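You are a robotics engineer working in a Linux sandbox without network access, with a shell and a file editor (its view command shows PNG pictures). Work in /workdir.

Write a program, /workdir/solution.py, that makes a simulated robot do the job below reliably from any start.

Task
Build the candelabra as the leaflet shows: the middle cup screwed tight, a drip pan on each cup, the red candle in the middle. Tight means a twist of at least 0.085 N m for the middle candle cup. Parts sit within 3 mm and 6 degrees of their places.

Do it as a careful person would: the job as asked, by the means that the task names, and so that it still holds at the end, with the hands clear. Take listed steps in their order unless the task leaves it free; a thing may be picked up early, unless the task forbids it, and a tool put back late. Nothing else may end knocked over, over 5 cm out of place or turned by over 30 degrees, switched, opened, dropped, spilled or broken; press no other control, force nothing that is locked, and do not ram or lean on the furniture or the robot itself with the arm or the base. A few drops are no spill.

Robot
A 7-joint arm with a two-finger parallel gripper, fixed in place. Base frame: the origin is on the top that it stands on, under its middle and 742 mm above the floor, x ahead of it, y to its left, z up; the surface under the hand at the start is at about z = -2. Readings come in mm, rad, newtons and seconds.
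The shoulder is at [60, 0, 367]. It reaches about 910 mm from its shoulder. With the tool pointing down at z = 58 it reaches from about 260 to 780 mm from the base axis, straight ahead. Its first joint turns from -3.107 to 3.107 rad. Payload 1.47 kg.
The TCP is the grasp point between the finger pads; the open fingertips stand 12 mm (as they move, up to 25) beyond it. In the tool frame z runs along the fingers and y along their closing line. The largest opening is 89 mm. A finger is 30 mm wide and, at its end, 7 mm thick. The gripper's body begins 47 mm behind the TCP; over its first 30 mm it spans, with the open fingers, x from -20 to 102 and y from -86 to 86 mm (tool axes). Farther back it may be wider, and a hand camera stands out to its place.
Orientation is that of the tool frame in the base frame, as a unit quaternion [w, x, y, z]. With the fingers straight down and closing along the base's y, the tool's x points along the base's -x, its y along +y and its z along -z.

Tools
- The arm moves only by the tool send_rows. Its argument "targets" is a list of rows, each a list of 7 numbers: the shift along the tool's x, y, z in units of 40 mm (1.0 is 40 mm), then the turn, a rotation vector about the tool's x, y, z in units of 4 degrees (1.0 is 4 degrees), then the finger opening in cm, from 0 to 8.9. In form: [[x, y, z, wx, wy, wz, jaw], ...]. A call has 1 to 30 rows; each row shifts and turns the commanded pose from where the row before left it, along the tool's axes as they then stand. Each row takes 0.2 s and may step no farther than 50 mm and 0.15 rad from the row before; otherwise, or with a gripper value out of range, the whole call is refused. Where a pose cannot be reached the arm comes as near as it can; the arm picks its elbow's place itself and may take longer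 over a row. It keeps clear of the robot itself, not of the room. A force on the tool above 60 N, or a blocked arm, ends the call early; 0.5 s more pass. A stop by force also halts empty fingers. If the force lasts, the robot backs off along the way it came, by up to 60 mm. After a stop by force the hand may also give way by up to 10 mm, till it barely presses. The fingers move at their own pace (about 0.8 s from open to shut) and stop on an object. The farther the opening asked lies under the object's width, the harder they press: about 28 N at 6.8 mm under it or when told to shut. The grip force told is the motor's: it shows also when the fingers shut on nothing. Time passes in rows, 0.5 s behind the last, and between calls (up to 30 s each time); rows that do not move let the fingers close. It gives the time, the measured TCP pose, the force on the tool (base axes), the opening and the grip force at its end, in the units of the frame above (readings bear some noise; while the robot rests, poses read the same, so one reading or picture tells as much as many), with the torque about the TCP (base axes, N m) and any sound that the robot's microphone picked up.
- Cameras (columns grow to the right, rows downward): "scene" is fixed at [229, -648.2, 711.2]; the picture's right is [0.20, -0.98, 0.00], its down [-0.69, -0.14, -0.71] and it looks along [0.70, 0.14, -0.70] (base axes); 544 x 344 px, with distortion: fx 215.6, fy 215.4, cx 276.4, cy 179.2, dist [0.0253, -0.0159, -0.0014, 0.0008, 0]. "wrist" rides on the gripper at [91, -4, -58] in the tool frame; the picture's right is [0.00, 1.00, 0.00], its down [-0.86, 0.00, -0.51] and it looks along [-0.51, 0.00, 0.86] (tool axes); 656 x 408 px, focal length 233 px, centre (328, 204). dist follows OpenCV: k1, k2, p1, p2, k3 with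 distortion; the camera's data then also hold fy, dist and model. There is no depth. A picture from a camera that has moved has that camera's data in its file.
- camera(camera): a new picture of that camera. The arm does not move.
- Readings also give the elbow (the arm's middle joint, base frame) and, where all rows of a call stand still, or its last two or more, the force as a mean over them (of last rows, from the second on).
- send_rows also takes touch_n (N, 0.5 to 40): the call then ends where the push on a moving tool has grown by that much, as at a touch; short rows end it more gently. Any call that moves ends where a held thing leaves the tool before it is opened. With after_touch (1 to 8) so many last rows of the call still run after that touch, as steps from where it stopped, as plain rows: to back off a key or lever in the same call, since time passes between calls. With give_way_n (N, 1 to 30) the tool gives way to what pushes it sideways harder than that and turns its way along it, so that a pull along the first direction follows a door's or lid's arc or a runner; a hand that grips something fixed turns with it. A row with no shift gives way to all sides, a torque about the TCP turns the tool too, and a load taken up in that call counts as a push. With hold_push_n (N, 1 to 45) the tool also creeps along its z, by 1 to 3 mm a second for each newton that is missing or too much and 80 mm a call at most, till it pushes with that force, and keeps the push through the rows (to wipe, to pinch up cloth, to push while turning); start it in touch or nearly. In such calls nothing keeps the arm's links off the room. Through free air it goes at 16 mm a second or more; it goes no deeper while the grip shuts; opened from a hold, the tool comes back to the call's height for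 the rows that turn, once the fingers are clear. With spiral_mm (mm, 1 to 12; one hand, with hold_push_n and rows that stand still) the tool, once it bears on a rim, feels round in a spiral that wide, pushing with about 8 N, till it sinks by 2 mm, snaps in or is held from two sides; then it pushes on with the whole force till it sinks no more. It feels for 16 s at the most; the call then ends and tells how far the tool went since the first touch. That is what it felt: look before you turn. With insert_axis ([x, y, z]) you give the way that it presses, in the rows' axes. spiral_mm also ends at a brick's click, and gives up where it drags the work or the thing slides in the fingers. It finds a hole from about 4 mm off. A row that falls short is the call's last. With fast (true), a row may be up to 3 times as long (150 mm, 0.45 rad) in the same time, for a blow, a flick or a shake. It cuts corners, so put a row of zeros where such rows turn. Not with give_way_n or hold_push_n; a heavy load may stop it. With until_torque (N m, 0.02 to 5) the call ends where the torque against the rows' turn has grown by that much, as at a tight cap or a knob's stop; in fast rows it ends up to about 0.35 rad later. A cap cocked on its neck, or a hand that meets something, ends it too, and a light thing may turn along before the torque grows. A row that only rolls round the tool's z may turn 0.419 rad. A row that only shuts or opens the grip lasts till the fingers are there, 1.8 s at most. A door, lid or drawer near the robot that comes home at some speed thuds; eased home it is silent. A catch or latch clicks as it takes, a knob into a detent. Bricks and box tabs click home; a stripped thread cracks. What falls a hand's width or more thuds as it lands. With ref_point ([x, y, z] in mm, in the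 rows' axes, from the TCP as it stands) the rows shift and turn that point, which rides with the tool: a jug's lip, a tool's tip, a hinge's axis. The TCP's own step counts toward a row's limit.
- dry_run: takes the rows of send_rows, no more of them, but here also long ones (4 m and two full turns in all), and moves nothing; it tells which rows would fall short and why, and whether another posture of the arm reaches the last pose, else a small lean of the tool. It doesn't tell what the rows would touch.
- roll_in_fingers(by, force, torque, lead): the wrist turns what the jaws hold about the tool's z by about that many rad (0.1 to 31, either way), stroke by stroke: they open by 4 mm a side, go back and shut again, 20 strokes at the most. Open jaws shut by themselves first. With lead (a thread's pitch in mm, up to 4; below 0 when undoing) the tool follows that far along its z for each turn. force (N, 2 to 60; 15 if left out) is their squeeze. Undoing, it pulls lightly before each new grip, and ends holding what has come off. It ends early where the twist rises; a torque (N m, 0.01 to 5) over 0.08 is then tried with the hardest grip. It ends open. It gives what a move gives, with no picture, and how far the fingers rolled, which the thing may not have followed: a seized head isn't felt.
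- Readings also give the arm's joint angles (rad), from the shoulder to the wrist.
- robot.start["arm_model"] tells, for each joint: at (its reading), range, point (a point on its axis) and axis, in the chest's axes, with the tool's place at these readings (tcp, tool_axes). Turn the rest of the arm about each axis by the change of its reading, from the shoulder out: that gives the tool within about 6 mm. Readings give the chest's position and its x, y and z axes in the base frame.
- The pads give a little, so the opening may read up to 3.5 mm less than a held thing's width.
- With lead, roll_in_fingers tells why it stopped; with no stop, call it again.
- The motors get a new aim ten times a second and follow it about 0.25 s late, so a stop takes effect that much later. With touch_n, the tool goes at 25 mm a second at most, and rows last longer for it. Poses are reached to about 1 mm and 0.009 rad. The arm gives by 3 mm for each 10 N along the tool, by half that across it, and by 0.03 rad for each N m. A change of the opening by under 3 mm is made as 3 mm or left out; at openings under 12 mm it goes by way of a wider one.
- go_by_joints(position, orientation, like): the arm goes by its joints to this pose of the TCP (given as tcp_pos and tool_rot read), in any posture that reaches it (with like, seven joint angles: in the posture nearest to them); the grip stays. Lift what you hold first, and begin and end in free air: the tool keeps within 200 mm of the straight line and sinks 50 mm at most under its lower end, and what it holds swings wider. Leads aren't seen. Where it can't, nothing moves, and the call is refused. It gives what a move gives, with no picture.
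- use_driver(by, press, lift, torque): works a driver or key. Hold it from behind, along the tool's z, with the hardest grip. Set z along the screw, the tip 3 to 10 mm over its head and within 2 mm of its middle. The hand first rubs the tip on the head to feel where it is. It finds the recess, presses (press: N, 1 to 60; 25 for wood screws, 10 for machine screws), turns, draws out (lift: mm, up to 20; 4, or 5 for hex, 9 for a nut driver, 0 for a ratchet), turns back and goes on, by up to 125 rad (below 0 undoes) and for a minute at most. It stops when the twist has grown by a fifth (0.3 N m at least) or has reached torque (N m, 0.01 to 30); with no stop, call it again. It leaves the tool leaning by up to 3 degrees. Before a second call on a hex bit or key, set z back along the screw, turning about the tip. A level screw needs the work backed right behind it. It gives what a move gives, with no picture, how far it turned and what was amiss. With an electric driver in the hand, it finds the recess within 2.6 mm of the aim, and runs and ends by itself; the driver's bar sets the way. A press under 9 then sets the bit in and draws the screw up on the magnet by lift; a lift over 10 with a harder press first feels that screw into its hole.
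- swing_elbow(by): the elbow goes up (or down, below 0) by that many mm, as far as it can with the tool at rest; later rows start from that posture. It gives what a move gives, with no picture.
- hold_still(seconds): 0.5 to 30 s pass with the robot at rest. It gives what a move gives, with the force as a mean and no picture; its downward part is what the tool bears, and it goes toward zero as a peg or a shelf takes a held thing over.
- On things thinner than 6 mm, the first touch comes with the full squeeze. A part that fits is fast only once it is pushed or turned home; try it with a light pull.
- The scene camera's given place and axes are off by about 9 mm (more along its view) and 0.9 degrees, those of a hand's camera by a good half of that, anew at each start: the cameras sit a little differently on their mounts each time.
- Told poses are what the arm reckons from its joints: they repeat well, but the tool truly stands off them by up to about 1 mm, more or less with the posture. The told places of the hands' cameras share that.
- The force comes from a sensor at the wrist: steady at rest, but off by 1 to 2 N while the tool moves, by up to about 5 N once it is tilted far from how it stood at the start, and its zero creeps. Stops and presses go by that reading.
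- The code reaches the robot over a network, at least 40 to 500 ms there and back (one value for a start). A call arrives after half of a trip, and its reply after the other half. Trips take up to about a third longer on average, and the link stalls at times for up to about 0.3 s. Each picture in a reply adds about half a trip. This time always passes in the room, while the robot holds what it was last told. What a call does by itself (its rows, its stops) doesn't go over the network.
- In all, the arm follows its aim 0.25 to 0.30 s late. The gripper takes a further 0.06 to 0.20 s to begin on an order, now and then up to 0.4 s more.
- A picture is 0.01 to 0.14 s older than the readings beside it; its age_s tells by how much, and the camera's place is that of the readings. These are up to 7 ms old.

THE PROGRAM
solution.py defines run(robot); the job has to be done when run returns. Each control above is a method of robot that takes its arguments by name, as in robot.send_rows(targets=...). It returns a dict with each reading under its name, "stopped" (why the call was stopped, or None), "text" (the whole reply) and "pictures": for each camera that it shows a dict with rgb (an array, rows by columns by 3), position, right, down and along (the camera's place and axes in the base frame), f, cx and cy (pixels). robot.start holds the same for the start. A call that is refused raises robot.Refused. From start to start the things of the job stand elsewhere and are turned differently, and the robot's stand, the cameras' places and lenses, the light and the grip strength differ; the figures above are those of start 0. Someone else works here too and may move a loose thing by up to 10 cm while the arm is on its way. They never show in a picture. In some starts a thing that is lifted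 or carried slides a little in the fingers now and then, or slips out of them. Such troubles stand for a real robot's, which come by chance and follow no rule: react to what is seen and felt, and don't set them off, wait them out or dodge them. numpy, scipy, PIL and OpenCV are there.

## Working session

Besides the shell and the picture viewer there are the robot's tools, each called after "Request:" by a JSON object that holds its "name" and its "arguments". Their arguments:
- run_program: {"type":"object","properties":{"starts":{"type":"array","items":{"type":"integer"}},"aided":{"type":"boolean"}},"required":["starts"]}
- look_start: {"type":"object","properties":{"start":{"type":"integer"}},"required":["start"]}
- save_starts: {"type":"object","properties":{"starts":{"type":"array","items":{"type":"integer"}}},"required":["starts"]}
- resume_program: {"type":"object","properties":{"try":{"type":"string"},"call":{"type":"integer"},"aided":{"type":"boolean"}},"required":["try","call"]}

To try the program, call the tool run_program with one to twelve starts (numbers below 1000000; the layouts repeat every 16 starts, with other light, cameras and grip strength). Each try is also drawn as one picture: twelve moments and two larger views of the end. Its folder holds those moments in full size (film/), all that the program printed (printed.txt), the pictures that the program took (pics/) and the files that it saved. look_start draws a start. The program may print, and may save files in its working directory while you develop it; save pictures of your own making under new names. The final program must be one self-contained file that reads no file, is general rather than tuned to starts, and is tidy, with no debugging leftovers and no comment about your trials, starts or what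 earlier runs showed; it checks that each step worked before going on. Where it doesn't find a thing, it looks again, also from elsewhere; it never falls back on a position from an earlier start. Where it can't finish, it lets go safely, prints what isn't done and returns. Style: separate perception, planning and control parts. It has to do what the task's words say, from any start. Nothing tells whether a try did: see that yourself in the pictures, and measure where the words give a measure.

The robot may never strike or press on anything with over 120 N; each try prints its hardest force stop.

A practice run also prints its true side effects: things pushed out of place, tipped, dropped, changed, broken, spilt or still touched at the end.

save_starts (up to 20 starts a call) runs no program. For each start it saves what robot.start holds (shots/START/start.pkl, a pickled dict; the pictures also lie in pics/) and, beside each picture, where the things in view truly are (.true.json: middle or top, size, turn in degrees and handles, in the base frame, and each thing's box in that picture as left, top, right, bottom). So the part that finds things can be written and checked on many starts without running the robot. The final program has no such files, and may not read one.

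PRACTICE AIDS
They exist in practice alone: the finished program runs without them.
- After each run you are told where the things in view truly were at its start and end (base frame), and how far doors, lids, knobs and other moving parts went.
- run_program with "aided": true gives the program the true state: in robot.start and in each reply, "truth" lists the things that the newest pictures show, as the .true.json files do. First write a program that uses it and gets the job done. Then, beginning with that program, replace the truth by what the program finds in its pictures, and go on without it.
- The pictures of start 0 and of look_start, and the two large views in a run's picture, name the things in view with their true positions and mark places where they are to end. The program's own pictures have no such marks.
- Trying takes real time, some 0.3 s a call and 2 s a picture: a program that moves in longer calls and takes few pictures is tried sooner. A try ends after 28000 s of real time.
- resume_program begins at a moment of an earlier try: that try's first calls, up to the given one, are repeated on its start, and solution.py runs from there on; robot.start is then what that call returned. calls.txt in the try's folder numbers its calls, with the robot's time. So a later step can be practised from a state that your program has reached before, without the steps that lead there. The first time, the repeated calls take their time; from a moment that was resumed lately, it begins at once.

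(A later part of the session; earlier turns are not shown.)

```bash
cd /workdir && cat src/54_handler.py src/56_builder.py src/50_manipulator.py
```

```text
def ring_of_nudges(radius, count):
    """Sideways shifts all round, those along the part's x axis first."""
    return list(shift(radius * heading(np.array(sorted(wrap(np.arange(count) * 2 * np.pi / count), key=abs)))))


class Handler:
    """The things that the hand does with a part."""

    LIGHT, FIRM = 1.5, 4.5
    SQUEEZE = 9.0
    TIGHTENING = 1.6 * TIGHT
    SHIFTS = ring_of_nudges(1.2, 6) + ring_of_nudges(2.3, 10)
    TWISTS = list(turn(np.outer(rad([3, -3, 6, -6, 9, -9]), Z)))
    WIGGLES = list(turn(rad(2) * np.array([Y, -Y, X, -X, Z, -Z, 2 * Y, -2 * Y])))

    def __init__(self, observer):
        self.observer, self.arm = observer, observer.arm
        self.planner, self.scene = observer.planner, observer.scene

    def grasp(self, part, pick):
        """Takes the part and lifts it clear."""
        arm, scene = self.arm, self.scene
        tool = part.pose @ pick.grasp
        way = open_way(tool, pick.way)
        width = part.scale * pick.grip.width
        arm.set_jaw(width + FINGER_ROOM)
        arm.travel_to(shift(way) @ tool)
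        try:
            for share in (0.5, 0):
                if not scene.still_there(part, [self.observer.view()]):
                    raise Setback(f"the {part.shape.name} was moved", part.middle)
                if not arm.move(shift(share * way) @ tool, 4, touch_n=arm.GUARD):
                    raise Setback("the hand met something", part.middle)
            arm.set_jaw(width - self.SQUEEZE)
            if not -4 < arm.opening - width < 3:
                arm.set_jaw(width + FINGER_ROOM)
                raise Setback(f"the fingers missed the {part.shape.name}", part.middle)
        except Setback:
            self.planner.shunned.append(tool)
            arm.move(shift(way) @ tool, 10)
            raise
        scene.replace(part, None)
        arm.hold = Hold(part.at(inverse(arm.tool) @ part.pose), pick.grip)
        arm.move_by(pick.way, 8)
        self.observer.view()

    def release(self, height):
        """Opens the fingers and takes them off the part; returns the part as it was left."""
        arm = self.arm
        part, width, arm.hold = arm.held, arm.hold.width, None
        arm.set_jaw(width + FINGER_ROOM)
        arm.move_by(open_way(arm.tool, height * Z), 10)
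        return part

    def height_over(self, pose):
        return self.arm.held.position[2] - pose[2, 3]

    def lower(self, pose, gates, force, below=5):
        """Lowers the held part to a pose, slowly near these heights, until it bears; returns its height."""
        heights = [self.height_over(pose)]
        while heights[-1] > -below:
            ahead = min([heights[-1] - gate for gate in [*gates, 0] if heights[-1] > gate - 3], default=0)
            heights.append(heights[-1] - np.clip((ahead - 2) / 2, 0.6, 4))
        self.arm.follow(shift(np.outer(heights, Z)) @ self.arm.tool_for(pose), touch_n=force)
        return self.height_over(pose)

    def put_down(self):
        """Sets the held part down at a free place on the table."""
        arm = self.arm
        pose = self.planner.resting_place(arm.hold, arm.tool, arm.joints)
        if pose is None:
            raise Setback(f"there is no room to put the {arm.held.shape.name} down")
        arm.travel_to(shift(Planner.HOVER * Z) @ arm.tool_for(pose))
        self.observer.view()
        if self.lower(pose, [], self.LIGHT, 20) > 8 and arm.hold.certain:
            self.planner.shunned.append(arm.tool_for(pose))
            arm.move(shift(Planner.HOVER * Z) @ arm.tool_for(pose))
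            raise Setback("the free place is taken", pose[:3, 3])
        self.scene.loose.append(self.release(Planner.HOVER))

    def line_up(self, seat, spin, height):
        """Looks at the seat and at the held part, and brings the part to this height over it; returns its goal."""
        if not self.scene.follow_seat(seat, [self.observer.view()]):
            self.observer.find_work()
            raise Setback("the candelabra was moved")
        pose = self.scene.seat_pose(seat) @ spin
        tool = shift(height * Z) @ self.arm.tool_for(pose)
        if gap(tool, self.arm.tool)[1] > rad(5):
            raise Setback(f"the {seat.shape.name} has turned in the fingers")
        if not self.arm.move(tool, 5, touch_n=self.FIRM):
            raise Setback(f"the {seat.shape.name} met something above its seat", pose[:3, 3])
        return pose

    def slide_on(self, pose, gates, home):
        """Pushes a part that has entered its seat on, wiggling it where it binds; returns its height."""
        height = self.height_over(pose)
        for wiggle in [np.eye(4)] * 2 + self.WIGGLES:
            if height < home or any(abs(height - gates) < 3.3):
                break
            height = self.lower(pose @ wiggle, gates, self.FIRM)
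        return height

    def feel_in(self, seat, spin):
        """Lowers the held part into its seat; where it catches on a rim, lifts it and tries again close by."""
        arm, gates = self.arm, self.scene.foot.scale * np.array(seat.gates)
        home = gates[0] - 4 if seat.shape is CUP else 1.8
        nudges = [np.eye(4)] + self.TWISTS * (seat.shape is HUB) + self.SHIFTS
        self.line_up(seat, spin, gates[0] + 10)
        for number, nudge in enumerate(nudges):
            if self.height_over(self.scene.seat_pose(seat)) > gates[0] and number % 2 == 0:
                pose = self.line_up(seat, spin, gates[0] + 3)
            self.lower(pose @ nudge, gates, self.LIGHT)
            height = self.slide_on(pose @ nudge, gates, home)
            if height < home:
                return
            arm.move_by((min(gates[gates > height - 3.3], default=height) + 3 - height) * Z, 5)
        arm.move(shift((gates[0] + 20) * Z) @ arm.tool_for(pose), 5)
        raise Setback(f"the {seat.name} does not go in")

    def insert(self, seats):
        """Puts the held part into one of the seats and lets go; returns that seat, or None if none can be reached."""
        arm, goals = self.arm, self.planner.seat_goals(seats)
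        placing = self.planner.placing(arm.hold, goals, arm.joints)
        if placing is None:
            return None
        seat, spin = seats[placing[0]], placing[1]
        arm.travel_to(shift(goals.height * Z) @ arm.tool_for(self.scene.seat_pose(seat) @ spin))
        self.feel_in(seat, spin)
        if seat.shape is CUP:
            self.screw(seat)
        self.scene.mounted[seat] = self.release(goals.height)
        return seat
class Builder:
    """Takes the parts one by one to their seats."""

    def __init__(self, robot):
        kinematics = Kinematics(robot.start)
        self.scene = Scene()
        self.planner = Planner(kinematics, self.scene)
        self.arm = Manipulator(robot, self.planner, Calibration(kinematics))
        self.observer = Observer(self.arm)
        self.handler = Handler(self.observer)

    def advance(self, seats):
        pass
# =====================================================================================
# Control
# =====================================================================================

class Setback(Exception):
    """A step did not work; it may on another try, after another look at this place."""

    def __init__(self, message, place=None):
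        super().__init__(message)
        self.place = place


class Manipulator:
    """Moves the arm and the fingers, in true poses, and knows what they hold."""

    GUARD = 4.0

    def __init__(self, robot, planner, calibration):
        self.robot, self.planner, self.calibration = robot, planner, calibration
        self.kinematics = planner.kinematics
        self.jaw, self.hold = 89.0, None
        self.take(robot.start)

    def take(self, reading, aim=None):
        """Takes in a reading; true if the move ran to its end."""
        self.reading = reading
        self.joints, self.opening = np.array(reading["joint angles"]), reading["gripper_width"]
        self.force = np.array(reading["ft_force"])
        self.told = told_tool(reading)
        self.told_aim = aim if aim is not None and np.less(gap(aim, self.told), (4, 0.03)).all() else self.told
        if self.hold and self.opening < self.hold.width - 5:
            name, self.hold = self.hold.part.shape.name, None
            raise Setback(f"the {name} left the fingers", self.told[:3, 3])
        return not reading.get("stopped")

    @property
    def correction(self):
        return self.calibration.correction(self.joints[None])[0]

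    @property
    def tool(self):
        return self.correction @ self.told

    @property
    def aim(self):
        return self.correction @ self.told_aim

    @property
    def held(self):
        return self.hold.body(self.tool)

    @property
    def balls(self):
        hand = hand_balls(round(self.opening))
        return np.vstack([hand, body_balls(self.hold.part)]) if self.hold else hand

    def tool_for(self, pose):
        """Where the tool has to be for the held part to have this pose."""
        return pose @ inverse(self.hold.part.pose)

    def send(self, poses, **options):
        """Sends told poses as rows; after a stop the aim is the point of their line that the tool got to."""
        line = np.concatenate([[self.told_aim], poses])
        steps = inverse(line[:-1]) @ poses
        rows = np.c_[steps[:, :3, 3] / 40, np.degrees(rotvec_of(steps)) / 4, np.full(len(steps), self.jaw / 10)]
        reading = self.robot.send_rows(targets=rows.tolist(), **options)
        if not reading.get("stopped"):
            return self.take(reading, poses[-1])
        passed = np.concatenate([line_path(a, b, 0.25) for a, b in zip(line, poses)])
        return self.take(reading, passed[norm(passed[:, :3, 3] - reading["tcp_pos"], axis=1).argmin()])

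    def follow(self, poses, **options):
        """Goes through the poses, one in each row; false if it was stopped on the way."""
        poses = inverse(self.correction) @ poses
        return all(self.send(poses[first:first + 30], **options) for first in range(0, len(poses), 30))

    def move(self, pose, step=15.0, **options):
        return self.follow(line_path(self.aim, pose, step), **options)

    def move_by(self, offset, step=15.0, **options):
        return self.move(shift(offset) @ self.aim, step, **options)

    def rest(self, seconds=0.5):
        self.take(self.robot.hold_still(seconds=seconds), self.told_aim)

    def set_jaw(self, opening):
        self.jaw = float(np.clip(opening, 0, 89))
        self.follow(self.aim[None])

    def swing_to(self, joints):
        """Goes straight through joint space; false if it was stopped."""
        legs = int(np.ceil(abs(joints - self.joints)[:4].max() / 1.1 + 1e-9))
        for posture in np.linspace(self.joints, joints, legs + 1)[1:]:
            pose = self.kinematics.forward(posture[None])[0]
            x, y, z, w = Rotation.from_matrix(pose[:3, :3]).as_quat().tolist()
            try:
                arrived = self.take(self.robot.go_by_joints(position=pose[:3, 3].tolist(), orientation=[w, x, y, z],
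                                                            like=posture.tolist()))
            except self.robot.Refused:
                arrived = self.follow(self.kinematics.forward(self.kinematics.between(self.joints, posture)))
            if not arrived:
                return False
        return True

    def travel(self, postures):
        """Goes to the first of these postures to which there is a way: briskly above all things, then gently down."""
        space, floor = self.planner.space(), self.planner.scene.skyline
        for goal in postures[:6]:
            if route := space.route(self.joints, goal, self.balls, floor):
                break
        else:
            raise Setback("there is no free way for the arm")
        if not all(self.swing_to(posture) for posture in route if posture is not self.joints):
            raise Setback("the arm was stopped on its way", self.told[:3, 3])
        if route[1] is not goal:
            above = self.aim
            if not self.follow(self.kinematics.forward(self.kinematics.between(route[1], goal)[1:]), touch_n=self.GUARD):
                self.planner.shunned.append(self.kinematics.forward(goal[None])[0])
                self.move(above)
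                raise Setback("the hand met something", above[:3, 3])

    def travel_to(self, pose):
        postures, reached = self.kinematics.solve(pose[None], rounds=30)
        self.travel(postures[reached])

    def view(self):
        self.rest()
        view = View(self.robot.camera(camera="wrist")["pictures"]["wrist"], self.joints, self.opening)
        self.calibration.told_mounts.append(inverse(self.told) @ view.told)
        self.calibration.place(view)
        return view
```

```bash
cd /workdir && cat runs/018_start7/printed.txt | head -40; wc -l runs/018_start7/log.txt; sed -n 1,140p runs/018_start7/log.txt | cut -c1-220
```

```text
patch (array([[-2.38,  0.  , 11.58]]), array([10.86]))
(0, 0, 0, 0, 0) [17.3 -0.6] pivot -0.0 foot [2.2 3.9] 18
(1, 0, 0, 0, 0) [16.7 -0.5] pivot 0.1 foot [-0.3 -0. ] 16
the fourth arm does not go in
(-1, 0, 0, 0, 0) [27.  25.3 26.  27.1 27.1 26.8 27.1 25.1 27.3 26.1 27.1 26.8 27.  26.8 27.1 27.1 26.7] pivot 2.3 foot [0.1 0.2] 88
(2, 0, 0, 0, 0) [25.1 25.9 25.3 26.5 26.7 25.  26.6 26.6 27.2 27.  27.6 26.8 27.2 15.7 -0.8] pivot 5.3 foot [-0.5  0.2] 76
the fourth arm does not go in
(-2, 0, 0, 0, 0) [27.  27.1 27.1 27.  27.1 27.2 26.8 26.5 26.7 26.7 26.5 25.3 27.4 26.5 27.1 26.6 26.9] pivot 11.1 foot [-0.5  0.4] 87
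the fourth arm does not go in
(0, 1, 0, 0, 0) [26.8 26.8 26.8 27.  27.2 27.1 27.3 26.8 27.1 27.  27.2 24.8 26.9 25.  27.2 26.3 26.9] pivot 5.4 foot [ 0.1 -0.2] 88
the fourth arm does not go in
(0, -1, 0, 0, 0) [17.9 17.8 17.9 15.2 15.8 15.6 15.4 15.6 15.5 16.  16.  26.5 27.  26.8 25.3 25.  23.2 18.4 18.3 15.8 16.  16.  16.1 16.  16.  17.3 16.1 26.  27.  26.5 27.  26.7 27.  26.8 26.2 26.4 24.8] pivot 5.8 foot [-3.3  1.2] 123
the fourth arm does not go in
(0, 2, 0, 0, 0) [27.7 27.3 27.5 27.3 28.  27.6 27.9 27.9 28.  27.9 28.1 27.5 27.9 26.9 28.4 27.4 27.9] pivot 5.9 foot [ 0.2 -0.1] 86
the fourth arm does not go in
(0, 0, 0, 2.4, 0) [28.  28.  28.2 28.3 28.2 28.4 28.3 28.3 28.5 28.1 28.8 28.7 28.6 28.7 28.1 28.2 27.7] pivot 0.7 foot [0.3 0.2] 78
the fourth arm does not go in
(0, 0, 0, -2.4, 0) [27.9 28.5 28.5 28.  28.2 27.4 28.1 30.2 29.8 30.  29.7 28.3 28.  29.1 26.9 27.2 27.5] pivot 1.6 foot [1.4 0.1] 78
the arm met something above its seat
(0, 0, 2, 0, 0) [] pivot -0.0 foot [0.1 0.6] 8
the arm met something above its seat
(0, 0, -2, 0, 0) [] pivot 0.0 foot [0.2 0.1] 8
the arm met something above its seat
(0, 0, 0, 0, 3) [] pivot -0.0 foot [-0. -0.] 8
the arm met something above its seat
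(0, 0, 0, 0, 0) [] pivot 0.1 foot [-0.   0.1] 8
3.8 3.7 7.0 10.0 13.2 15.4 1127 runs/018_start7/log.txt
[1]     hold  t=436 p=[341.3 106.6 178.4] F=[ 0.4 -0.1  0.5] w=23.6   
[2]     send n=1 sum=[-0.  0.  0.]  t=438 p=[341.3 106.6 178.3] F=[ 0.2 -0.1  0.8] w=88.7   
[3]     go_b dq=0.07 dp=0.4 t=440 p=[ 314.3 -140.5  173.1] F=[-0.1 -0.1  0.7] w=88.7   
[4]     send n=12 sum=[ 0.55 16.24 45.29] {'touch_n': 4.0} t=443 p=[ 313.6 -139.8  125.3] F=[ 0.2 -0.4  0.8] w=88.7   
[5]     hold  t=444 p=[ 313.7 -139.8  125.5] F=[ 0.1 -0.2  0.9] w=88.7   
[6] view 0
[6] update [<arm [ 289.86 -117.19   32.73] s=1.029 tilt=2.6 yaw=-129.3 | candle arm err=[-1.14 -0.19 -0.27] tilt=2 yaw=-129.0> [v0] ~] -> <arm [ 289.76 -117.09   33.41] s=1.029 tilt=2.8 yaw=-129.6 | candle arm err=[-1.24
[7]     go_b dq=0.06 dp=0.7 t=445 p=[ 314.3 -140.1  174.2] F=[0.2 0.  0.9] w=88.7   
[8]     go_b dq=0.02 dp=0.2 t=449 p=[ 315.8 -123.8  168.9] F=[0.6 0.  0.7] w=88.7   
[9]     send n=10 sum=[12.02 -7.55 38.61] {'touch_n': 4.0} t=451 p=[ 316.3 -123.   127.9] F=[ 0.3 -0.2  1. ] w=88.7   
[10]     hold  t=452 p=[ 316.4 -123.   128.1] F=[ 0.1 -0.3  0.9] w=88.7   
[11] view 1
[11] update [<arm [ 289.76 -117.09   33.41] s=1.029 tilt=2.8 yaw=-129.6 | candle arm err=[-1.24 -0.09  0.41] tilt=2 yaw=-129.0> [v0 v1] ~] -> <arm [ 289.62 -117.24   33.21] s=1.029 tilt=2.8 yaw=-129.6 | candle arm err=[-
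[11] pick  -> Pick(cost=3.5 grip=[33.   0.  17.6] at=[32.28  0.   31.76] z=[ 0.12 -0.   -0.99] x=[0.99 0.   0.12] way=[ 0.  0. 60.] seat)  cpu=2.0
[12]     send n=1 sum=[ 0. -0.  0.]  t=456 p=[ 316.1 -123.5  128. ] F=[0.  0.  0.9] w=23.6   
[13]     go_b dq=0.02 dp=0.9 t=457 p=[ 316.6 -124.2  176.4] F=[ 0.7 -0.5  0.7] w=23.6   
[14]     go_b dq=0.02 dp=0.4 t=460 p=[ 296.7 -109.2  170.7] F=[-0.2 -0.3  0.5] w=23.6   
[15]     send n=30 sum=[-4.03 -2.36 64.78] {'touch_n': 4.0} t=467 p=[ 296.8 -112.4  105.1] F=[ 0.4 -0.5  0.6] w=23.6   
[16]     send n=5 sum=[-2.24  2.61 10.62] {'touch_n': 4.0} t=468 p=[ 296.2 -109.8   94.3] F=[ 0.1 -0.1  0.4] w=23.6   
[17]     hold  t=470 p=[ 296.2 -109.8   94.4] F=[-0.1  0.2  0.2] w=23.6   
[18] view 2
[19]     send n=8 sum=[-2.27 -0.01 29.93] {'touch_n': 4.0} t=472 p=[ 296.3 -109.5   64.7] F=[ 0.2 -0.5  0.7] w=23.6   
[20]     hold  t=473 p=[ 296.1 -109.5   64.8] F=[ 0.3 -0.5  0.8] w=23.6   
[21] view 3
[22]     send n=8 sum=[-2.25 -0.02 29.92] {'touch_n': 4.0} t=476 p=[ 296.2 -109.1   35.5] F=[ 0.2 -0.3  0.5] w=23.6   
[23]     send n=1 sum=[-0. -0.  0.]  t=477 p=[ 296.2 -109.1   35.6] F=[ 0.2 -0.2  0.9] w=7.9   
[24]     send n=8 sum=[  4.45   0.14 -59.83]  t=479 p=[ 296.1 -108.9   95.4] F=[-0.1 -0.3 -1.1] w=7.9   
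[25]     hold  t=481 p=[ 296.3 -109.4   95.3] F=[ 0.1  0.  -0.8] w=7.9   
[26] hold 0.85 moved [0.08 0.01 0.74] deg [-0.01  1.05 -0.01] <arm [ 289.71 -117.25   92.62] s=1.029 tilt=1.7 yaw=-129.3 | candle arm err=[-1.29 -0.25 -0.38] tilt=2 yaw=-129.0>
[26] view 4
[26] grasp  -> None  cpu=1.0
[27]     go_b dq=0.01 dp=0.6 t=483 p=[ 296.1 -109.4  176.3] F=[ 0.6 -0.2 -0.3] w=7.9   
[28]     go_b dq=0.02 dp=0.5 t=485 p=[428.1  55.2 178.1] F=[ 0.1 -0.5 -0.7] w=7.9   
[29]     send n=4 sum=[-1.68  0.12 10.27] {'touch_n': 4.0} t=487 p=[427.4  55.  167.6] F=[-0.2 -0.5 -0.9] w=7.9   
[30]     hold  t=488 p=[427.6  55.1 167.9] F=[-0.1 -0.5 -0.9] w=7.9   
[31] hold 0.82 moved [0.16 0.   0.13] deg [ 0.01  0.11 -0.  ] <arm [435.53  49.13 166.07] s=1.029 tilt=1.5 yaw=-34.1 | candle arm err=[-0.47 -0.87  0.07] tilt=1 yaw=-34.0>
[31] view 5
[31] follow_work [[v5]] -> True <foot [388.9   86.85  60.92] s=1.029 tilt=0.0 yaw=57.0 | candelabra foot err=[-1.1  -1.15 -0.08] tilt=0 yaw=-33.0> 
[31] follow_seat [fourth arm [v5]] -> True P[403.92  77.37  52.13] 
[32]     send n=10 sum=[-5.87 -4.42 44.64] {'touch_n': 4.5} t=491 p=[430.1  59.3 121.6] F=[ 0.  -0.3 -0.8] w=7.9   
[33]     hold  t=492 p=[430.1  59.3 122.1] F=[ 0.1 -0.5 -0.8] w=7.9   
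[34] hold 0.84 moved [0.12 0.01 0.05] deg [ 0.01  0.07 -0.01] <arm [438.18  53.46 120.2 ] s=1.029 tilt=1.5 yaw=-33.5 | candle arm err=[ 0.18 -1.54 -0.8 ] tilt=1 yaw=-34.0>
[34] view 6
[34] follow_work [[v6]] -> True <foot [389.11  86.86  60.92] s=1.029 tilt=0.0 yaw=56.9 | candelabra foot err=[-0.89 -1.14 -0.08] tilt=0 yaw=-33.0> 
[34] follow_seat [fourth arm [v6]] -> True P[404.12  77.37  52.13] 
[35]     send n=2 sum=[-0.81  0.01  6.97] {'touch_n': 4.5} t=494 p=[430.1  59.4 114.6] F=[ 0.  -0.3 -0.5] w=7.9   
[36]     send n=30 sum=[-4.48  0.52 35.07] {'touch_n': 1.5} t=497 p=[430.5  59.1 102.8] F=[ 0.3 -0.5 -0.9] w=7.9 stopped in row 14: TOUCH's line, as far along as the tool got  
[36] lower  -> 17.32 at 1.5 N dev=[ 0.16 -0.47] rel=[17.91 -0.14] 
[37]     send n=20 sum=[-2.9   0.33 22.67] {'touch_n': 4.5} t=501 p=[430.7  59.3  84.9] F=[ 0.8 -0.8  0.8] w=7.9 stopped in row 16: TOUCH's line, as far along as the tool got  
[37] lower  -> -0.57 at 4.5 N dev=[ 0.22 -0.21] rel=[17.97  0.12] 
[38]     send n=8 sum=[  4.8   -0.56 -37.53]  t=503 p=[429.9  59.4 122.5] F=[ 0.3 -0.3 -0.7] w=7.9   
[39]     hold  t=504 p=[430.2  59.5 122.6] F=[ 0.3 -0.4 -0.7] w=7.9   
[40] hold 0.85 moved [-0.03 -0.01 -0.07] deg [ 0.03 -0.15  0.02] <arm [438.5   53.72 120.56] s=1.029 tilt=1.4 yaw=-33.6 | candle arm err=[-0.5  -1.28 -0.44] tilt=1 yaw=-34.0>
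[40] view 7
[40] follow_work [[v7]] -> True <foot [388.61  87.06  60.92] s=1.029 tilt=0.0 yaw=56.8 | candelabra foot err=[-0.39 -0.94 -0.08] tilt=0 yaw=-33.0> 
[40] follow_seat [fourth arm [v7]] -> True P[403.6   77.54  52.13] 
[41]     hold  t=506 p=[430.3  59.5 122.6] F=[ 0.2 -0.6 -0.7] w=7.9   
[42] hold 0.84 moved [-0.  0.  0.] deg [ 0.01  0.   -0.01] <arm [438.51  53.72 120.55] s=1.029 tilt=1.5 yaw=-33.6 | candle arm err=[-0.49 -1.28 -0.45] tilt=1 yaw=-34.0>
[42] view 8
[42] follow_work [[v8]] -> True <foot [388.61  87.07  60.92] s=1.029 tilt=0.0 yaw=56.8 | candelabra foot err=[-0.39 -0.93 -0.08] tilt=0 yaw=-33.0> 
[42] follow_seat [fourth arm [v8]] -> True P[403.6   77.56  52.13] 
[43]     send n=1 sum=[0.4  0.17 0.09] {'touch_n': 4.5} t=507 p=[430.2  59.5 122.6] F=[ 0.3 -0.5 -0.5] w=7.9   
[44]     hold  t=508 p=[430.2  59.5 122.6] F=[ 0.2 -0.4 -0.9] w=7.9   
[45] hold 0.84 moved [0.02 0.   0.02] deg [ 0.01  0.02 -0.01] <arm [438.52  53.71 120.54] s=1.029 tilt=1.5 yaw=-33.5 | candle arm err=[-0.48 -1.29 -0.46] tilt=1 yaw=-34.0>
[45] view 9
[45] follow_work [[v9]] -> True <foot [388.59  87.07  60.92] s=1.029 tilt=0.0 yaw=56.8 | candelabra foot err=[-0.41 -0.93 -0.08] tilt=0 yaw=-33.0> 
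[45] follow_seat [fourth arm [v9]] -> True P[403.58  77.56  52.13] 
[46]     send n=2 sum=[-0.93  0.11  6.93] {'touch_n': 4.5} t=510 p=[429.9  59.6 116. ] F=[ 0.1 -0.4 -0.6] w=7.9   
[47]     send n=30 sum=[-4.4   0.47 33.84] {'touch_n': 1.5} t=514 p=[430.1  59.3 102.2] F=[ 0.   0.  -0.6] w=7.9 stopped in row 16: TOUCH's line, as far along as the tool got  
[47] lower  -> 16.74 at 1.5 N dev=[-0.75 -0.38] rel=[18.   -0.05] 
[48]     send n=20 sum=[-2.86  0.3  21.98] {'touch_n': 4.5} t=517 p=[430.1  59.4  85. ] F=[ 0.8 -0.6  0.8] w=7.9 stopped in row 13: TOUCH's line, as far along as the tool got  
[48] lower  -> -0.45 at 4.5 N dev=[-0.8  -0.31] rel=[17.95  0.02] 
[49]     send n=8 sum=[  4.86  -0.52 -37.38]  t=519 p=[430.2  59.9 122.5] F=[ 0.4  0.  -0.9] w=7.9   
[50]     hold  t=520 p=[430.1  60.1 122.4] F=[ 0.2 -0.1 -1.1] w=7.9   
[51] hold 0.85 moved [-0.02 -0.01 -0.09] deg [ 0.02 -0.11  0.03] <arm [438.32  53.9  120.87] s=1.029 tilt=1.4 yaw=-33.6 | candle arm err=[-0.68 -1.1  -0.13] tilt=1 yaw=-34.0>
[51] view 10
[51] follow_work [[v10]] -> True <foot [388.33  87.05  60.92] s=1.029 tilt=0.0 yaw=56.8 | candelabra foot err=[-0.67 -0.95 -0.08] tilt=0 yaw=-33.0> 
[51] follow_seat [fourth arm [v10]] -> True P[403.32  77.53  52.13] 
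[52]     hold  t=522 p=[430.1  60.1 122.5] F=[ 0.1 -0.2 -0.7] w=7.9   
[53] hold 0.85 moved [-0.01 -0.   -0.02] deg [ 0.01 -0.01 -0.  ] <arm [438.33  53.91 120.96] s=1.029 tilt=1.4 yaw=-33.6 | candle arm err=[-0.67 -1.09 -0.04] tilt=1 yaw=-34.0>
[53] view 11
[53] follow_work [[v11]] -> True <foot [388.3   87.07  60.92] s=1.029 tilt=0.0 yaw=56.8 | candelabra foot err=[-0.7  -0.93 -0.08] tilt=0 yaw=-33.0> 
[53] follow_seat [fourth arm [v11]] -> True P[403.29  77.55  52.13] 
[54]     send n=1 sum=[-2.25  0.15 -0.34] {'touch_n': 4.5} t=523 p=[427.8  61.1 122.2] F=[ 0.3 -0.4 -0.7] w=7.9   
[55]     hold  t=524 p=[428.2  60.8 122.8] F=[ 0.3 -0.2 -0.8] w=7.9   
[56] hold 0.84 moved [-0.01 -0.   -0.04] deg [ 0.01 -0.02  0.01] <arm [436.31  54.61 121.1 ] s=1.029 tilt=1.4 yaw=-33.6 | candle arm err=[ 0.31 -1.39  0.1 ] tilt=1 yaw=-34.0>
[56] view 12
[56] follow_work [[v12]] -> True <foot [388.3   86.9   60.92] s=1.029 tilt=0.0 yaw=56.7 | candelabra foot err=[-0.7  -1.1  -0.08] tilt=0 yaw=-33.0> 
[56] follow_seat [fourth arm [v12]] -> True P[403.28  77.36  52.13] 
[57]     send n=2 sum=[-0.83  0.33  6.98] {'touch_n': 4.5} t=526 p=[428.1  61.  115.5] F=[ 0.2  0.1 -1. ] w=7.9   
[58]     send n=30 sum=[-4.56  0.45 34.39] {'touch_n': 1.5} t=528 p=[428.4  60.8 112.3] F=[ 0.6 -0.4  0.7] w=7.9 stopped in row 9: TOUCH's line, as far along as the tool got  
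[58] lower  -> 27.03 at 1.5 N dev=[-0.91  0.3 ] rel=[15.85  0.63] 
[59]     send n=1 sum=[ 0.43 -0.04 -3.21]  t=529 p=[427.9  61.  115.8] F=[-0.1 -0.2 -0.9] w=7.9   
[60]     send n=30 sum=[-3.27  0.45 33.77] {'touch_n': 1.5} t=533 p=[429.8  60.1 110.6] F=[ 0.8 -1.1 -0.2] w=7.9 stopped in row 13: TOUCH's line, as far along as the tool got  
[60] lower  -> 25.29 at 1.5 N dev=[-0.53  0.45] rel=[17.42  0.78] 
[61]     send n=1 sum=[ 0.66 -0.07 -4.94]  t=534 p=[429.4  60.3 115.8] F=[ 0.3  0.  -0.7] w=7.9   
[62]     hold  t=535 p=[429.   60.2 115.6] F=[-0.1 -0.2 -1. ] w=7.9   
[63] hold 0.84 moved [ 0.04  0.01 -0.13] deg [-0.02 -0.18 -0.02] <arm [437.51  54.14 114.  ] s=1.029 tilt=1.3 yaw=-33.5 | candle arm err=[-0.49 -0.86 -0.  ] tilt=1 yaw=-34.0>
[63] view 13
[63] follow_work [[v13]] -> True <foot [388.26  87.21  60.92] s=1.029 tilt=0.0 yaw=56.8 | candelabra foot err=[-0.74 -0.79 -0.08] tilt=0 yaw=-33.0> 
[63] follow_seat [fourth arm [v13]] -> True P[403.25  77.69  52.13] 
[64]     send n=1 sum=[-1.51 -0.29 -0.34] {'touch_n': 4.5} t=536 p=[427.9  60.6 116.3] F=[ 0.  -0.2 -0.8] w=7.9   
[65]     send n=30 sum=[-4.    1.5  33.87] {'touch_n': 1.5} t=539 p=[428.6  60.  111.4] F=[ 1.1 -0.8  0.5] w=7.9 stopped in row 12: TOUCH's line, as far along as the tool got  
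[65] lower  -> 26.00 at 1.5 N dev=[-0.39  0.54] rel=[16.96 -0.16] 
[66]     send n=1 sum=[ 0.57 -0.06 -4.23]  t=540 p=[427.4  59.9 115.9] F=[-0.1 -0.2 -0.6] w=7.9   
[67]     send n=30 sum=[-4.61 -1.61 33.9 ] {'touch_n': 1.5} t=542 p=[428.8  62.1 112.5] F=[0.4 0.1 0.3] w=7.9 stopped in row 9: TOUCH's line, as far along as the tool got  
[67] lower  -> 27.07 at 1.5 N dev=[-1.38  0.39] rel=[15.97  1.76] 
[68]     send n=1 sum=[ 0.43 -0.04 -3.17]  t=543 p=[428.5  62.3 115.2] F=[ 1.   0.3 -0.6] w=7.9   
[69]     hold  t=544 p=[428.6  62.4 115.5] F=[ 0.4  0.  -0.8] w=7.9   
[70] hold 0.87 moved [-0.06  0.   -0.09] deg [-0.   -0.18 -0.  ] <arm [437.01  56.21 113.73] s=1.029 tilt=1.5 yaw=-33.5 | candle arm err=[ 0.01 -0.79 -0.27] tilt=1 yaw=-34.0>
[70] view 14
[70] follow_work [[v14]] -> True <foot [388.25  87.23  60.92] s=1.029 tilt=0.0 yaw=56.7 | candelabra foot err=[-0.75 -0.77 -0.08] tilt=0 yaw=-33.0> 
[70] follow_seat [fourth arm [v14]] -> True P[403.23  77.69  52.13] 
[71]     send n=1 sum=[-0.65  1.06 -0.06] {'touch_n': 4.5} t=546 p=[427.6  61.6 116. ] F=[ 0.2  0.  -0.6] w=7.9   
[72]     send n=30 sum=[-5.3  -0.57 33.72] {'touch_n': 1.5} t=548 p=[428.1  63.1 112.4] F=[ 0.3 -0.4 -0.5] w=7.9 stopped in row 9: TOUCH's line, as far along as the tool got  
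[72] lower  -> 27.08 at 1.5 N dev=[-1.37  0.84] rel=[14.78  2.21] 
[73]     send n=1 sum=[ 0.44 -0.04 -3.16]  t=549 p=[427.9  62.7 115.3] F=[ 0.6 -0.2 -0.7] w=7.9   
[74]     send n=30 sum=[-4.77  2.55 34.28] {'touch_n': 1.5} t=551 p=[426.9  61.2 112.1] F=[ 0.1 -0.3 -0.1] w=7.9 stopped in row 8: TOUCH's line, as far along as the tool got  
[74] lower  -> 26.81 at 1.5 N dev=[-1.32  0.67] rel=[14.83 -0.04] 
[75]     send n=1 sum=[ 0.48 -0.05 -3.43]  t=552 p=[426.5  61.1 115.7] F=[ 0.2 -0.1 -0.7] w=7.9   
[76]     hold  t=553 p=[426.6  61.1 115.6] F=[ 0.3 -0.1 -0.7] w=7.9   
[77] hold 0.85 moved [-0.   -0.   -0.24] deg [ 0.   -0.34  0.01] <arm [435.29  54.78 113.83] s=1.029 tilt=1.3 yaw=-33.5 | candle arm err=[ 0.29 -1.22 -0.17] tilt=1 yaw=-34.0>
[77] view 15
[77] follow_work [[v15]] -> True <foot [388.41  87.08  60.92] s=1.029 tilt=0.0 yaw=56.8 | candelabra foot err=[-0.59 -0.92 -0.08] tilt=0 yaw=-33.0> 
[77] follow_seat [fourth arm [v15]] -> True P[403.4   77.56  52.13] 
[78]     send n=1 sum=[ 0.64 -1.05  0.12] {'touch_n': 4.5} t=555 p=[427.9  61.5 115.1] F=[ 0.3 -0.4 -0.6] w=7.9   
[79]     send n=30 sum=[-6.18  0.47 34.23] {'touch_n': 1.5} t=557 p=[426.8  62.1 112.4] F=[ 0.5 -0.4  0.7] w=7.9 stopped in row 8: TOUCH's line, as far along as the tool got  
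[79] lower  -> 27.10 at 1.5 N dev=[-1.3   0.36] rel=[14.25  0.69] 
[80]     send n=1 sum=[ 0.46 -0.04 -3.14]  t=558 p=[426.3  61.8 115.5] F=[ 0.1 -0.1 -0.8] w=7.9   
[81]     send n=30 sum=[-1.5   0.47 34.68] {'touch_n': 1.5} t=561 p=[429.4  60.5 110.4] F=[-0.2 -1.5 -0.1] w=7.9 stopped in row 11: TOUCH's line, as far along as the tool got  
[81] lower  -> 25.07 at 1.5 N dev=[-1.79  0.38] rel=[17.26  0.71] 
[82]     send n=2 sum=[ 0.75 -0.07 -5.14]  t=562 p=[429.3  60.7 116.2] F=[-0.1 -0.4 -1. ] w=7.9   
[83]     hold  t=563 p=[429.4  60.6 116.1] F=[ 0.  -0.2 -0.8] w=7.9   
[84] hold 0.86 moved [-0.07  0.01 -0.15] deg [-0.01 -0.19 -0.02] <arm [437.58  54.38 114.14] s=1.029 tilt=1.5 yaw=-33.5 | candle arm err=[-0.42 -1.62  0.14] tilt=1 yaw=-33.0>
[84] view 16
[84] follow_work [[v16]] -> True <foot [388.13  87.15  60.92] s=1.029 tilt=0.0 yaw=56.8 | candelabra foot err=[-0.87 -0.85 -0.08] tilt=0 yaw=-33.0> 
[84] follow_seat [fourth arm [v16]] -> True P[403.12  77.63  52.13] 
[85]     send n=1 sum=[-2.56  0.1  -0.43] {'touch_n': 4.5} t=564 p=[427.3  61.5 115.6] F=[ 0.  -0.4 -0.7] w=7.9   
[86]     send n=30 sum=[-3.17 -0.88 34.01] {'touch_n': 1.5} t=567 p=[429.7  61.6 112.5] F=[ 0.4 -0.5  0. ] w=7.9 stopped in row 10: TOUCH's line, as far along as the tool got  
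[86] lower  -> 27.26 at 1.5 N dev=[-1.48  0.27] rel=[17.13  1.95] 
```

```bash
cd /workdir && cat src/22_parts.py src/24_leaflet.py src/36_scene.py src/38_hold.py
```

```text
DARK, WARM, GREEN, RED, PLAIN = range(5)


def square(half):
    return [(-half, -half), (half, -half), (half, half), (-half, half)]


def pitches(*degrees):
    return [turn(rad(angle) * Y) for angle in degrees]


def spins(count):
    return turn(np.outer(np.arange(count) * 2 * np.pi / count, Z))


def round_grips(point, width, cost=0.0, folds=ROUND):
    """The grips round an upright cylinder that the part's symmetry does not repeat."""
    return [Grip(shift(point) @ spin, width, cost, True) for spin in spins(ROUND)[:ROUND // folds]]


def end_grips(height, radius):
    """The grips on both ends of a round part that lies on its side."""
    place = shift([radius, 0, height / 2]) @ axes_frame(Z, X)
    return [Grip(place @ spin, height, 1.0) for spin in spins(2)]


def bar_grips(x, z, slope, cost):
    """The grips on an arm's square bar where it has this slope: by its flat sides, or across them."""
    place = shift([x, 0, z]) @ turn(rad(90 - slope) * Y)
    return [Grip(place @ spin, BAR_WIDTH - 0.6 * (side % 2), cost + 1.5 * (side % 2)) for side, spin in enumerate(spins(4))]


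# The kit's measures are given for a foot 120 wide; the kit's scale is measured at run time.
FOOT_RIM, FOOT_TOP, STEM_TOP, STUD_TOP = 7.8, 15.0, 118.0, 133.3
FOOT = Shape("foot", [
    Lathe([(0, 0), (59.6, 0), (59.6, FOOT_RIM - 1.2), (58.4, FOOT_RIM), (17, FOOT_TOP), (0, FOOT_TOP)], DARK),
    box((-3.9, -3.9, 3), (3.9, 3.9, STEM_TOP), PLAIN),
    Lathe([(0, STEM_TOP - 1), (3, STEM_TOP - 1), (3, STUD_TOP - 1.6), (1.6, STUD_TOP), (0, STUD_TOP)], PLAIN)],
    folds=4)

COLUMN = Shape("column", [Lathe(
    [(5.7, 1.5), (7.2, 0), (16.3, 0), (16.3, 4.9), (14.1, 7.9), (17.15, 15.7), (17.15, 25.9), (14.1, 33.7),
     (16.3, 36.7), (16.3, 41.6), (7.2, 41.6), (5.7, 40.1)], WARM)],
    rests=pitches(0, 90), grips=round_grips(22 * Z, 34.3) + end_grips(41.6, 8))

HUB_TOP, SOCKET_RADIUS, SOCKET_DEPTH = 27.75, 16.95, 26.5
SOCKETS = spins(4) @ shift([SOCKET_RADIUS, 0, HUB_TOP])
HUB = Shape("hub", [Lathe([(0, 0), (26, 0), (26, HUB_TOP), (0, HUB_TOP)], WARM)],
            [Mark(square(4.0), PLAIN, place) for place in (shift(HUB_TOP * Z), *SOCKETS)],
            rests=pitches(0, 90, 180), grips=round_grips(19 * Z, 52, folds=4), folds=4)

ARM_REACH, ARM_CUP_TOP, CUP_DEPTH, BAR_WIDTH = 73.0, 59.4, 18.8, 7.4
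CUP_WALL = np.array([(13.9, -19.3), (13.9, -1.2), (13.38, 0), (11.6, 0), (10.55, -3.4), (10.55, -CUP_DEPTH), (0, -CUP_DEPTH)])
ARM = Shape("arm", [
    Lathe([(0, 36), (11.6, 36), *CUP_WALL + [0, ARM_CUP_TOP]], WARM, shift(ARM_REACH * X)),
    Prism([(18.2, 26.5), (26.3, 20.9), (35.1, 9.0), (50.1, 3.6), (65.0, 9.5), (74.6, 22.8), (76.4, 36.4),
           (69.7, 37.3), (68.1, 25.3), (60.7, 15.1), (50.0, 10.9), (39.3, 14.8), (31.0, 25.8), (20.2, 33.3),
           (-3.8, 33.3), (-3.8, 1), (-2.8, 0), (2.8, 0), (3.8, 1), (3.8, 26.5)], BAR_WIDTH, DARK)],
    rests=pitches(52, 20) + [turn(rad(-7.5) * Y) @ turn(side * np.pi / 2 * X) for side in (-1, 1)],
    grips=[*bar_grips(14, 29.9, 0, 0), *bar_grips(33, 17.6, -53, 0.2), *bar_grips(45, 9.1, -20, 0.4),
           *bar_grips(67, 18.2, 54, 1.5), *bar_grips(0, 17, 90, 1.5), *round_grips((ARM_REACH, 0, 50), 27.8, 1.2, 1)], folds=1)
BAR_TOP = 33.3

COLLAR = Shape("collar", [Lathe(
    [(5.65, 0), (21.2, 0), (21.2, 8.6), (17.35, 8.6), (13.6, 14.9), (13.05, 28.95), (5.65, 28.95)], WARM)],
    rests=pitches(0, 110, 180), grips=round_grips(22 * Z, 26.8) + round_grips(5 * Z, 42.4, 0.5))

THREAD_PITCH, TIGHT = 1.0, 0.085
CUP = Shape("middle cup", [Lathe(
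    [(0, 11), (3.4, 11), (3.4, 0), (11.8, 0), (11.8, 12.3), *CUP_WALL + [0, 35.4]], WARM)],
    rests=pitches(0, 86, 180), grips=round_grips(26 * Z, 27.8) + end_grips(35.4, 4))

PAN_RECESS = 4.4
PAN = Shape("drip pan", [Lathe(
    [(14.5, 0), (17.3, 0), (22.65, 5.2), (22.65, 14.2), (11.75, 7.0), (11.75, PAN_RECESS), (14.5, PAN_RECESS)], WARM)],
    rests=pitches(0, 90, 180), grips=round_grips(10 * Z, 45.3))

GREEN_CANDLE, RED_CANDLE = CANDLES = [
    Shape(name, [Lathe([(0, 0), (10.1, 0), (10.1, 100.6), (5.8, 106.4), (0, 106.4)], colour)],
          rests=pitches(0, 90), grips=round_grips(80 * Z, 20.2) + round_grips(58 * Z, 20.2, 0.1))
    for name, colour in (("green candle", GREEN), ("red candle", RED))]

BLOCK_HOLES = np.outer(44.4 * np.arange(-2, 3), X) + 4.4 * Z
BLOCK = Shape("candle block", [box((-112, -24, 0), (112, 24, 27), PLAIN)], folds=2)
SLEEVE = Shape("block round a candle", [Lathe([(0, 0), (22, 0), (22, 27), (0, 27)])])

RACK_HOLES = np.array([(0, 50.1 * place, 36.6) for place in (-1.5, -0.5, 0.5, 1.5)])
RACK = Shape("rack", [Prism(
    [(-29, 0), (91, 0), (91, 7.4), (55.7, 7.4), (55.7, 13.1), (42.5, 13.1), (42.5, 7.4), (11.5, 7.4),
     (11.5, 36.6), (-11.5, 36.6), (-11.5, 7.4), (-29, 7.4)], 192.5, PLAIN)],
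    [Mark(4.8 * heading(np.arange(8) * np.pi / 4)[:, :2], PLAIN, shift(hole)) for hole in RACK_HOLES], folds=1)

LEAFLET_WIDTH, LEAFLET_TOP, LEAFLET_LEAN = 400.0, 262.0, 0.532
LEAFLET = Shape("leaflet", [Prism([(0, 0), (-139, LEAFLET_TOP), (-147, LEAFLET_TOP), (-190, 0)], LEAFLET_WIDTH)])

STAND = Body(Shape("robot's stand", [
    box((-140, -125, 0), (140, 217, 102)),
    box((-132, 148, 0), (-78, 202, 800)),
    Lathe([(0, 0), (70, 0), (70, 280), (100, 300), (100, 430), (0, 430)], None, shift(60 * X))]))

WIDE_OPEN = 88.8
FINGER = Shape("finger", [
    box((-15.45, 2.4, -41), (15.45, 7.3, -1.65), DARK),
    box((-14.65, 0.1, -40), (14.65, 2.9, -1.05), DARK),
    box((-7.8, 6, -41), (7.8, 14, -11), DARK),
    Prism([(4, -75), (50, -75), (16, -36), (-0.8, -36), (-0.8, -43)], 33, None, turn(np.pi / 2 * Z))])


def finger_reach(opening):
    """How far the fingertips stand beyond the TCP."""
    return np.sqrt(55.0 ** 2 - (opening / 2 - 9) ** 2) - 30.0


def pad_contacts(part, tools, width):
    """For each pose of the tool: the middle of the patch in which the pads meet the part (tool frame), and its radius."""
    pads = grid(np.linspace(-14, 14, 11), [0.7 - width / 2, width / 2 - 0.7], finger_reach(width) - np.linspace(1.5, 36, 13))
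    touching = (part.distance(apply_each(tools, pads)) < 0) + 1e-6 * (norm(pads[:, ::2], axis=1) < 3)
    weights = touching / touching.sum(1, keepdims=True)
    middles = weights @ (pads * [1, 0, 1])
    return middles, np.sqrt(abs(weights @ dot(pads[:, ::2], pads[:, ::2]) - dot(middles, middles)))


def fingers_at(tool, opening):
    place = shift([0, opening / 2, finger_reach(opening)])
    return compound("fingers", [Body(FINGER, tool @ turn(side * Z) @ place) for side in (0, np.pi)], tool)
class Seat:
    """A part's place on the part that carries it, and the heights above it at which it can catch."""

    def __init__(self, name, shape, carrier, place, gates):
        self.name, self.shape, self.carrier, self.place, self.gates = name, shape, carrier, place, gates


def leaflet_steps():
    """The seats of the candelabra, step by step; within a step their order is free."""
    def on_stem(shape, height):
        return Seat(shape.name, shape, None, shift(height * Z), [STUD_TOP - height, max(STEM_TOP - height, 0)])

    def in_cups(shape, cups, depth, gates):
        return [Seat(f"{shape.name} on the {cup.name}", shape, cup, shift(mouths[cup.shape] - depth * Z), gates)
                for cup in cups]

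    mouths = {ARM: np.array([ARM_REACH, 0, ARM_CUP_TOP]), CUP: CUP.height * Z}
    hub_height = FOOT_TOP + COLUMN.height
    collar_height = hub_height + HUB_TOP - SOCKET_DEPTH + BAR_TOP
    hub, cup = on_stem(HUB, hub_height), on_stem(CUP, collar_height + COLLAR.height)
    arms = [Seat(f"{which} arm", ARM, hub, socket @ shift(-SOCKET_DEPTH * Z), [SOCKET_DEPTH])
            for which, socket in zip(("first", "second", "third", "fourth"), SOCKETS)]
    candle_gates = [CUP_DEPTH + 3, CUP_DEPTH]
    return [[on_stem(COLUMN, FOOT_TOP)], [hub], arms, [on_stem(COLLAR, collar_height)], [cup],
            in_cups(PAN, [*arms, cup], PAN_RECESS, [PAN_RECESS]),
            in_cups(GREEN_CANDLE, arms, CUP_DEPTH, candle_gates), in_cups(RED_CANDLE, [cup], CUP_DEPTH, candle_gates)]


STEPS = leaflet_steps()
SEATS = [seat for step in STEPS for seat in step]
class Scene:
    """What is known about the things on the table."""

    def __init__(self):
        self.screens, self.clutter, self.loose = [STAND], [], []
        self.foot = self.rack = self.block = self.tabletop = None
        self.mounted = {}

    @property
    def table(self):
        return self.foot.position[2] if self.foot else 0.0

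    @property
    def work(self):
        """The candelabra as far as it is built."""
        return compound("candelabra", [self.foot, *self.mounted.values()], self.foot.pose)

    @property
    def skyline(self):
        """The height of the tallest thing that could be shifted about."""
        return self.work.surface[:, 2].max()

    def bodies(self, without=()):
        known = [*self.screens, self.foot, self.rack, self.block, *self.mounted.values(), *self.loose]
        return [body for body in known if body and body not in without]

    def obstacles(self, without=()):
        return self.bodies(without) + self.clutter

    def near(self, point, without=()):
        """The bodies that may hide something at this point."""
        return [body for body in self.bodies(without) if norm(body.middle - point) < body.radius + 130]

    def mark_tabletop(self):
        """Takes the area between the things on the table to be table."""
        things = [body for body in (self.foot, self.rack, self.block) if body]
        corners = [body.point(grid(*zip(*body.shape.bounds)) * 0.7) for body in things]
        self.tabletop = Delaunay(np.vstack(corners + [body.middle for body in self.loose])[:, :2])

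    def on_table(self, points):
        return self.tabletop.find_simplex(points[:, :2]) >= 0

    def seat_pose(self, seat):
        carrier = self.mounted.get(seat.carrier, self.foot)
        return carrier.pose @ frame(seat.place[:3, :3], self.foot.scale * seat.place[:3, 3])

    def missing(self):
        """The shapes of which fewer lie about than are still needed."""
        needed = Counter(seat.shape for seat in SEATS if seat not in self.mounted)
        return list(needed - Counter(body.shape for body in self.loose))

    def move_work(self, pose):
        change = pose @ inverse(self.foot.pose)
        self.foot = self.foot.at(pose)
        self.mounted = {seat: body.at(change @ body.pose) for seat, body in self.mounted.items()}

    def set_foot(self, foot):
        self.foot = foot
        self.loose = [Body(body.shape, body.pose, foot.scale) for body in self.loose]

    def follow_seat(self, seat, views):
        if not self.follow_work(views):
            return False
        if seat.carrier:
            carrier = self.mounted[seat.carrier]
            self.mounted[seat.carrier] = fit(carrier, views, leeway((1, 1, 0.1), (0.2, 0.2, 1)), self.near(carrier.middle, [carrier]), (3, 1.5))
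        return True

    def refit_mounted(self, seat, views):
        self.follow_work(views)
        body = self.mounted[seat]
        self.mounted[seat] = fit(body, views, leeway(2, 2), self.near(body.middle, [body]), (4, 2, 1.5))

    def open_seats(self):
        return next((seats for step in STEPS if (seats := [seat for seat in step if seat not in self.mounted])), [])

    def follow_work(self, views):
        """Takes up a small shift of the candelabra; false if it is no longer where it was."""
        others = self.near(self.foot.middle, [self.foot, *self.mounted.values()])
        turning = 3 if len(self.mounted) > 1 else 0.3
        work = fit(self.work, views, leeway((3, 3, 0), (0, 0, turning)), others, (5, 2.5, 1.5), self.foot.position)
        agreement = Agreement(work, views, others, 1.5)
        if agreement.share > 0.5:
            self.move_work(work.pose)
        return agreement.share > 0.5 or agreement.seen < 30

    def find_work(self, views):
        """Finds the candelabra again after it was moved."""
        work, tries = self.work, []
        for spot in dark_discs(views, self.foot.position, 260, self.table, self.screens):
            near = best_views(views, spot + 60 * Z, 3, self.screens)
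            for yaw in rad(np.arange(0, 360, 15 if len(self.mounted) > 1 else 360)):
                guess = work.at(frame(work.pose[:3, :3], spot) @ turn(yaw * Z))
                tries.append(fit(guess, near, leeway((10, 10, 0), (0, 0, 10)), self.screens, (8, 4, 2, 1.5), spot))
        work = likeliest(tries, views, self.screens, 0.5)
        if work:
            self.move_work(work.pose)
        return work is not None

    def refitted(self, body, views, prior):
        """The body as these views show it; None if it is not there."""
        others = self.near(body.middle, [body])
        fitted = fit(body, views, prior, others, (6, 3, 1.5, 1.5))
        return fitted if Agreement(fitted, views, others, 1.3).share > 0.55 else None

    def replace(self, old, new):
        self.loose = [body for body in self.loose if body is not old] + [new] * (new is not None)
        return new

    def update(self, part, views, prior):
        return self.replace(part, self.refitted(part, views, prior))

    def still_there(self, body, views):
        """False if the views show that the body is no longer where it was."""
        close = [view for view in views if view.frames(view.project(body.middle), 15) and norm(view.eye - body.middle) < 420]
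        agreement = Agreement(body, close, self.near(body.middle, [body]), 2.5)
        return agreement.seen < 40 or agreement.share > 0.45

    def forget_moved(self, views):
        """Forgets the loose parts that these views show to be gone; returns where they were."""
        gone = [body for body in self.loose if not self.still_there(body, views)]
        self.loose = [body for body in self.loose if body not in gone]
        return [body.middle for body in gone]

    def search(self, views, centre, half):
        """Adds the missing parts that the views show; returns the spots that stay unexplained."""
        identifier = Identifier(views, self.foot, self.screens)
        unexplained = []
        for spot, shapes in coloured_spots(views, centre, half, self.foot, self.screens):
            if set(shapes) & set(self.missing()) and not self.explains(spot):
                body = identifier.identify(spot, shapes, self.bodies(self.screens))
                if body and not self.explains(body.middle):
                    self.loose.append(body)
                else:
                    unexplained.append(spot)
        standing = [body for body in self.loose if body.shape in CANDLES and body.axis[2] > 0.97]
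        if not self.block or sum(self.block.distance(candle.position[None])[0] > 0 for candle in standing) > 1:
            self.block = find_block(standing, views, self.foot, self.screens) or self.block
        return [spot for spot in unexplained if not self.explains(spot)]

    def explains(self, spot):
        column = spot - np.outer([0, 10, 20], Z)
        return any(body.distance(column).min() < 12 for body in [*self.loose, *self.mounted.values()])
class Hold:
    """A part between the fingers, with its pose in the tool's frame."""

    def __init__(self, part, grip):
        place = part.pose @ grip.place
        point = part.point(grip.place[:3, 3])
        self.grip, self.width, self.certain = grip, part.scale * grip.width, True
        if grip.round:
            squaring = swing(place[:3, 2], unit(place[:3, 2] * [1, 0, 1]))
        else:
            squaring = swing(place[:3, 1], np.sign(place[1, 1]) * Y)
        self.part = part.at(shift(-point[1] * Y) @ turned_about(part.pose, squaring, point))

    def body(self, tool):
        return self.part.at(tool @ self.part.pose)

    def pivot(self, tool):
        """The point about which the part can swivel."""
        return apply(tool, pad_contacts(self.part, np.eye(4)[None], self.width)[0][0])

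    def fitted(self, view, body, others, freedom, reaches):
        axes = axes_frame(view.tool[:3, 1], (body.pose @ self.grip.place)[:3, 2])[:3, :3]
        prior = leeway((freedom, 0.1, freedom), (0.2, 2 * freedom, 2 * freedom if self.grip.round else 0.2), axes=axes)
        return fit(body, [view], prior, others, reaches, self.pivot(view.tool))

    def slipped(self, view, others):
        """The likeliest of the poses that the part can have slid or swivelled into."""
        body, pivot, closing = self.body(view.tool), self.pivot(view.tool), view.tool[:3, 1]
        slips = np.vstack([grid([0], np.arange(-90, 91, 10)), grid([4, 9], [-15, 0, 15])])
        guesses = [body.at(shift(-drop * unit(Z - closing[2] * closing)) @ turned_about(body.pose, rad(angle) * closing, pivot))
                   for drop, angle in slips]
        return likeliest([self.fitted(view, guess, others, 4, (14, 8, 4, 2, 1.5)) for guess in guesses], [view], others, -1)

    def follow(self, view, others):
        """Takes up how the part now sits in the fingers, and how much of it the view bears out."""
        best = self.fitted(view, self.body(view.tool), others, 1, (4, 3, 1.5, 1.5))
        agreement = Agreement(best, [view], others)
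        if agreement.share < 0.78:
            rival = self.slipped(view, others)
            challenge = Agreement(rival, [view], others)
            if challenge.share > agreement.share + 0.08 and challenge.evidence > max(agreement.evidence, 0) + 8:
                best, agreement = rival, challenge
        self.part = best.at(inverse(view.tool) @ best.pose)
        self.certain = agreement.share > 0.55 or agreement.seen < 30
        return agreement.share
```

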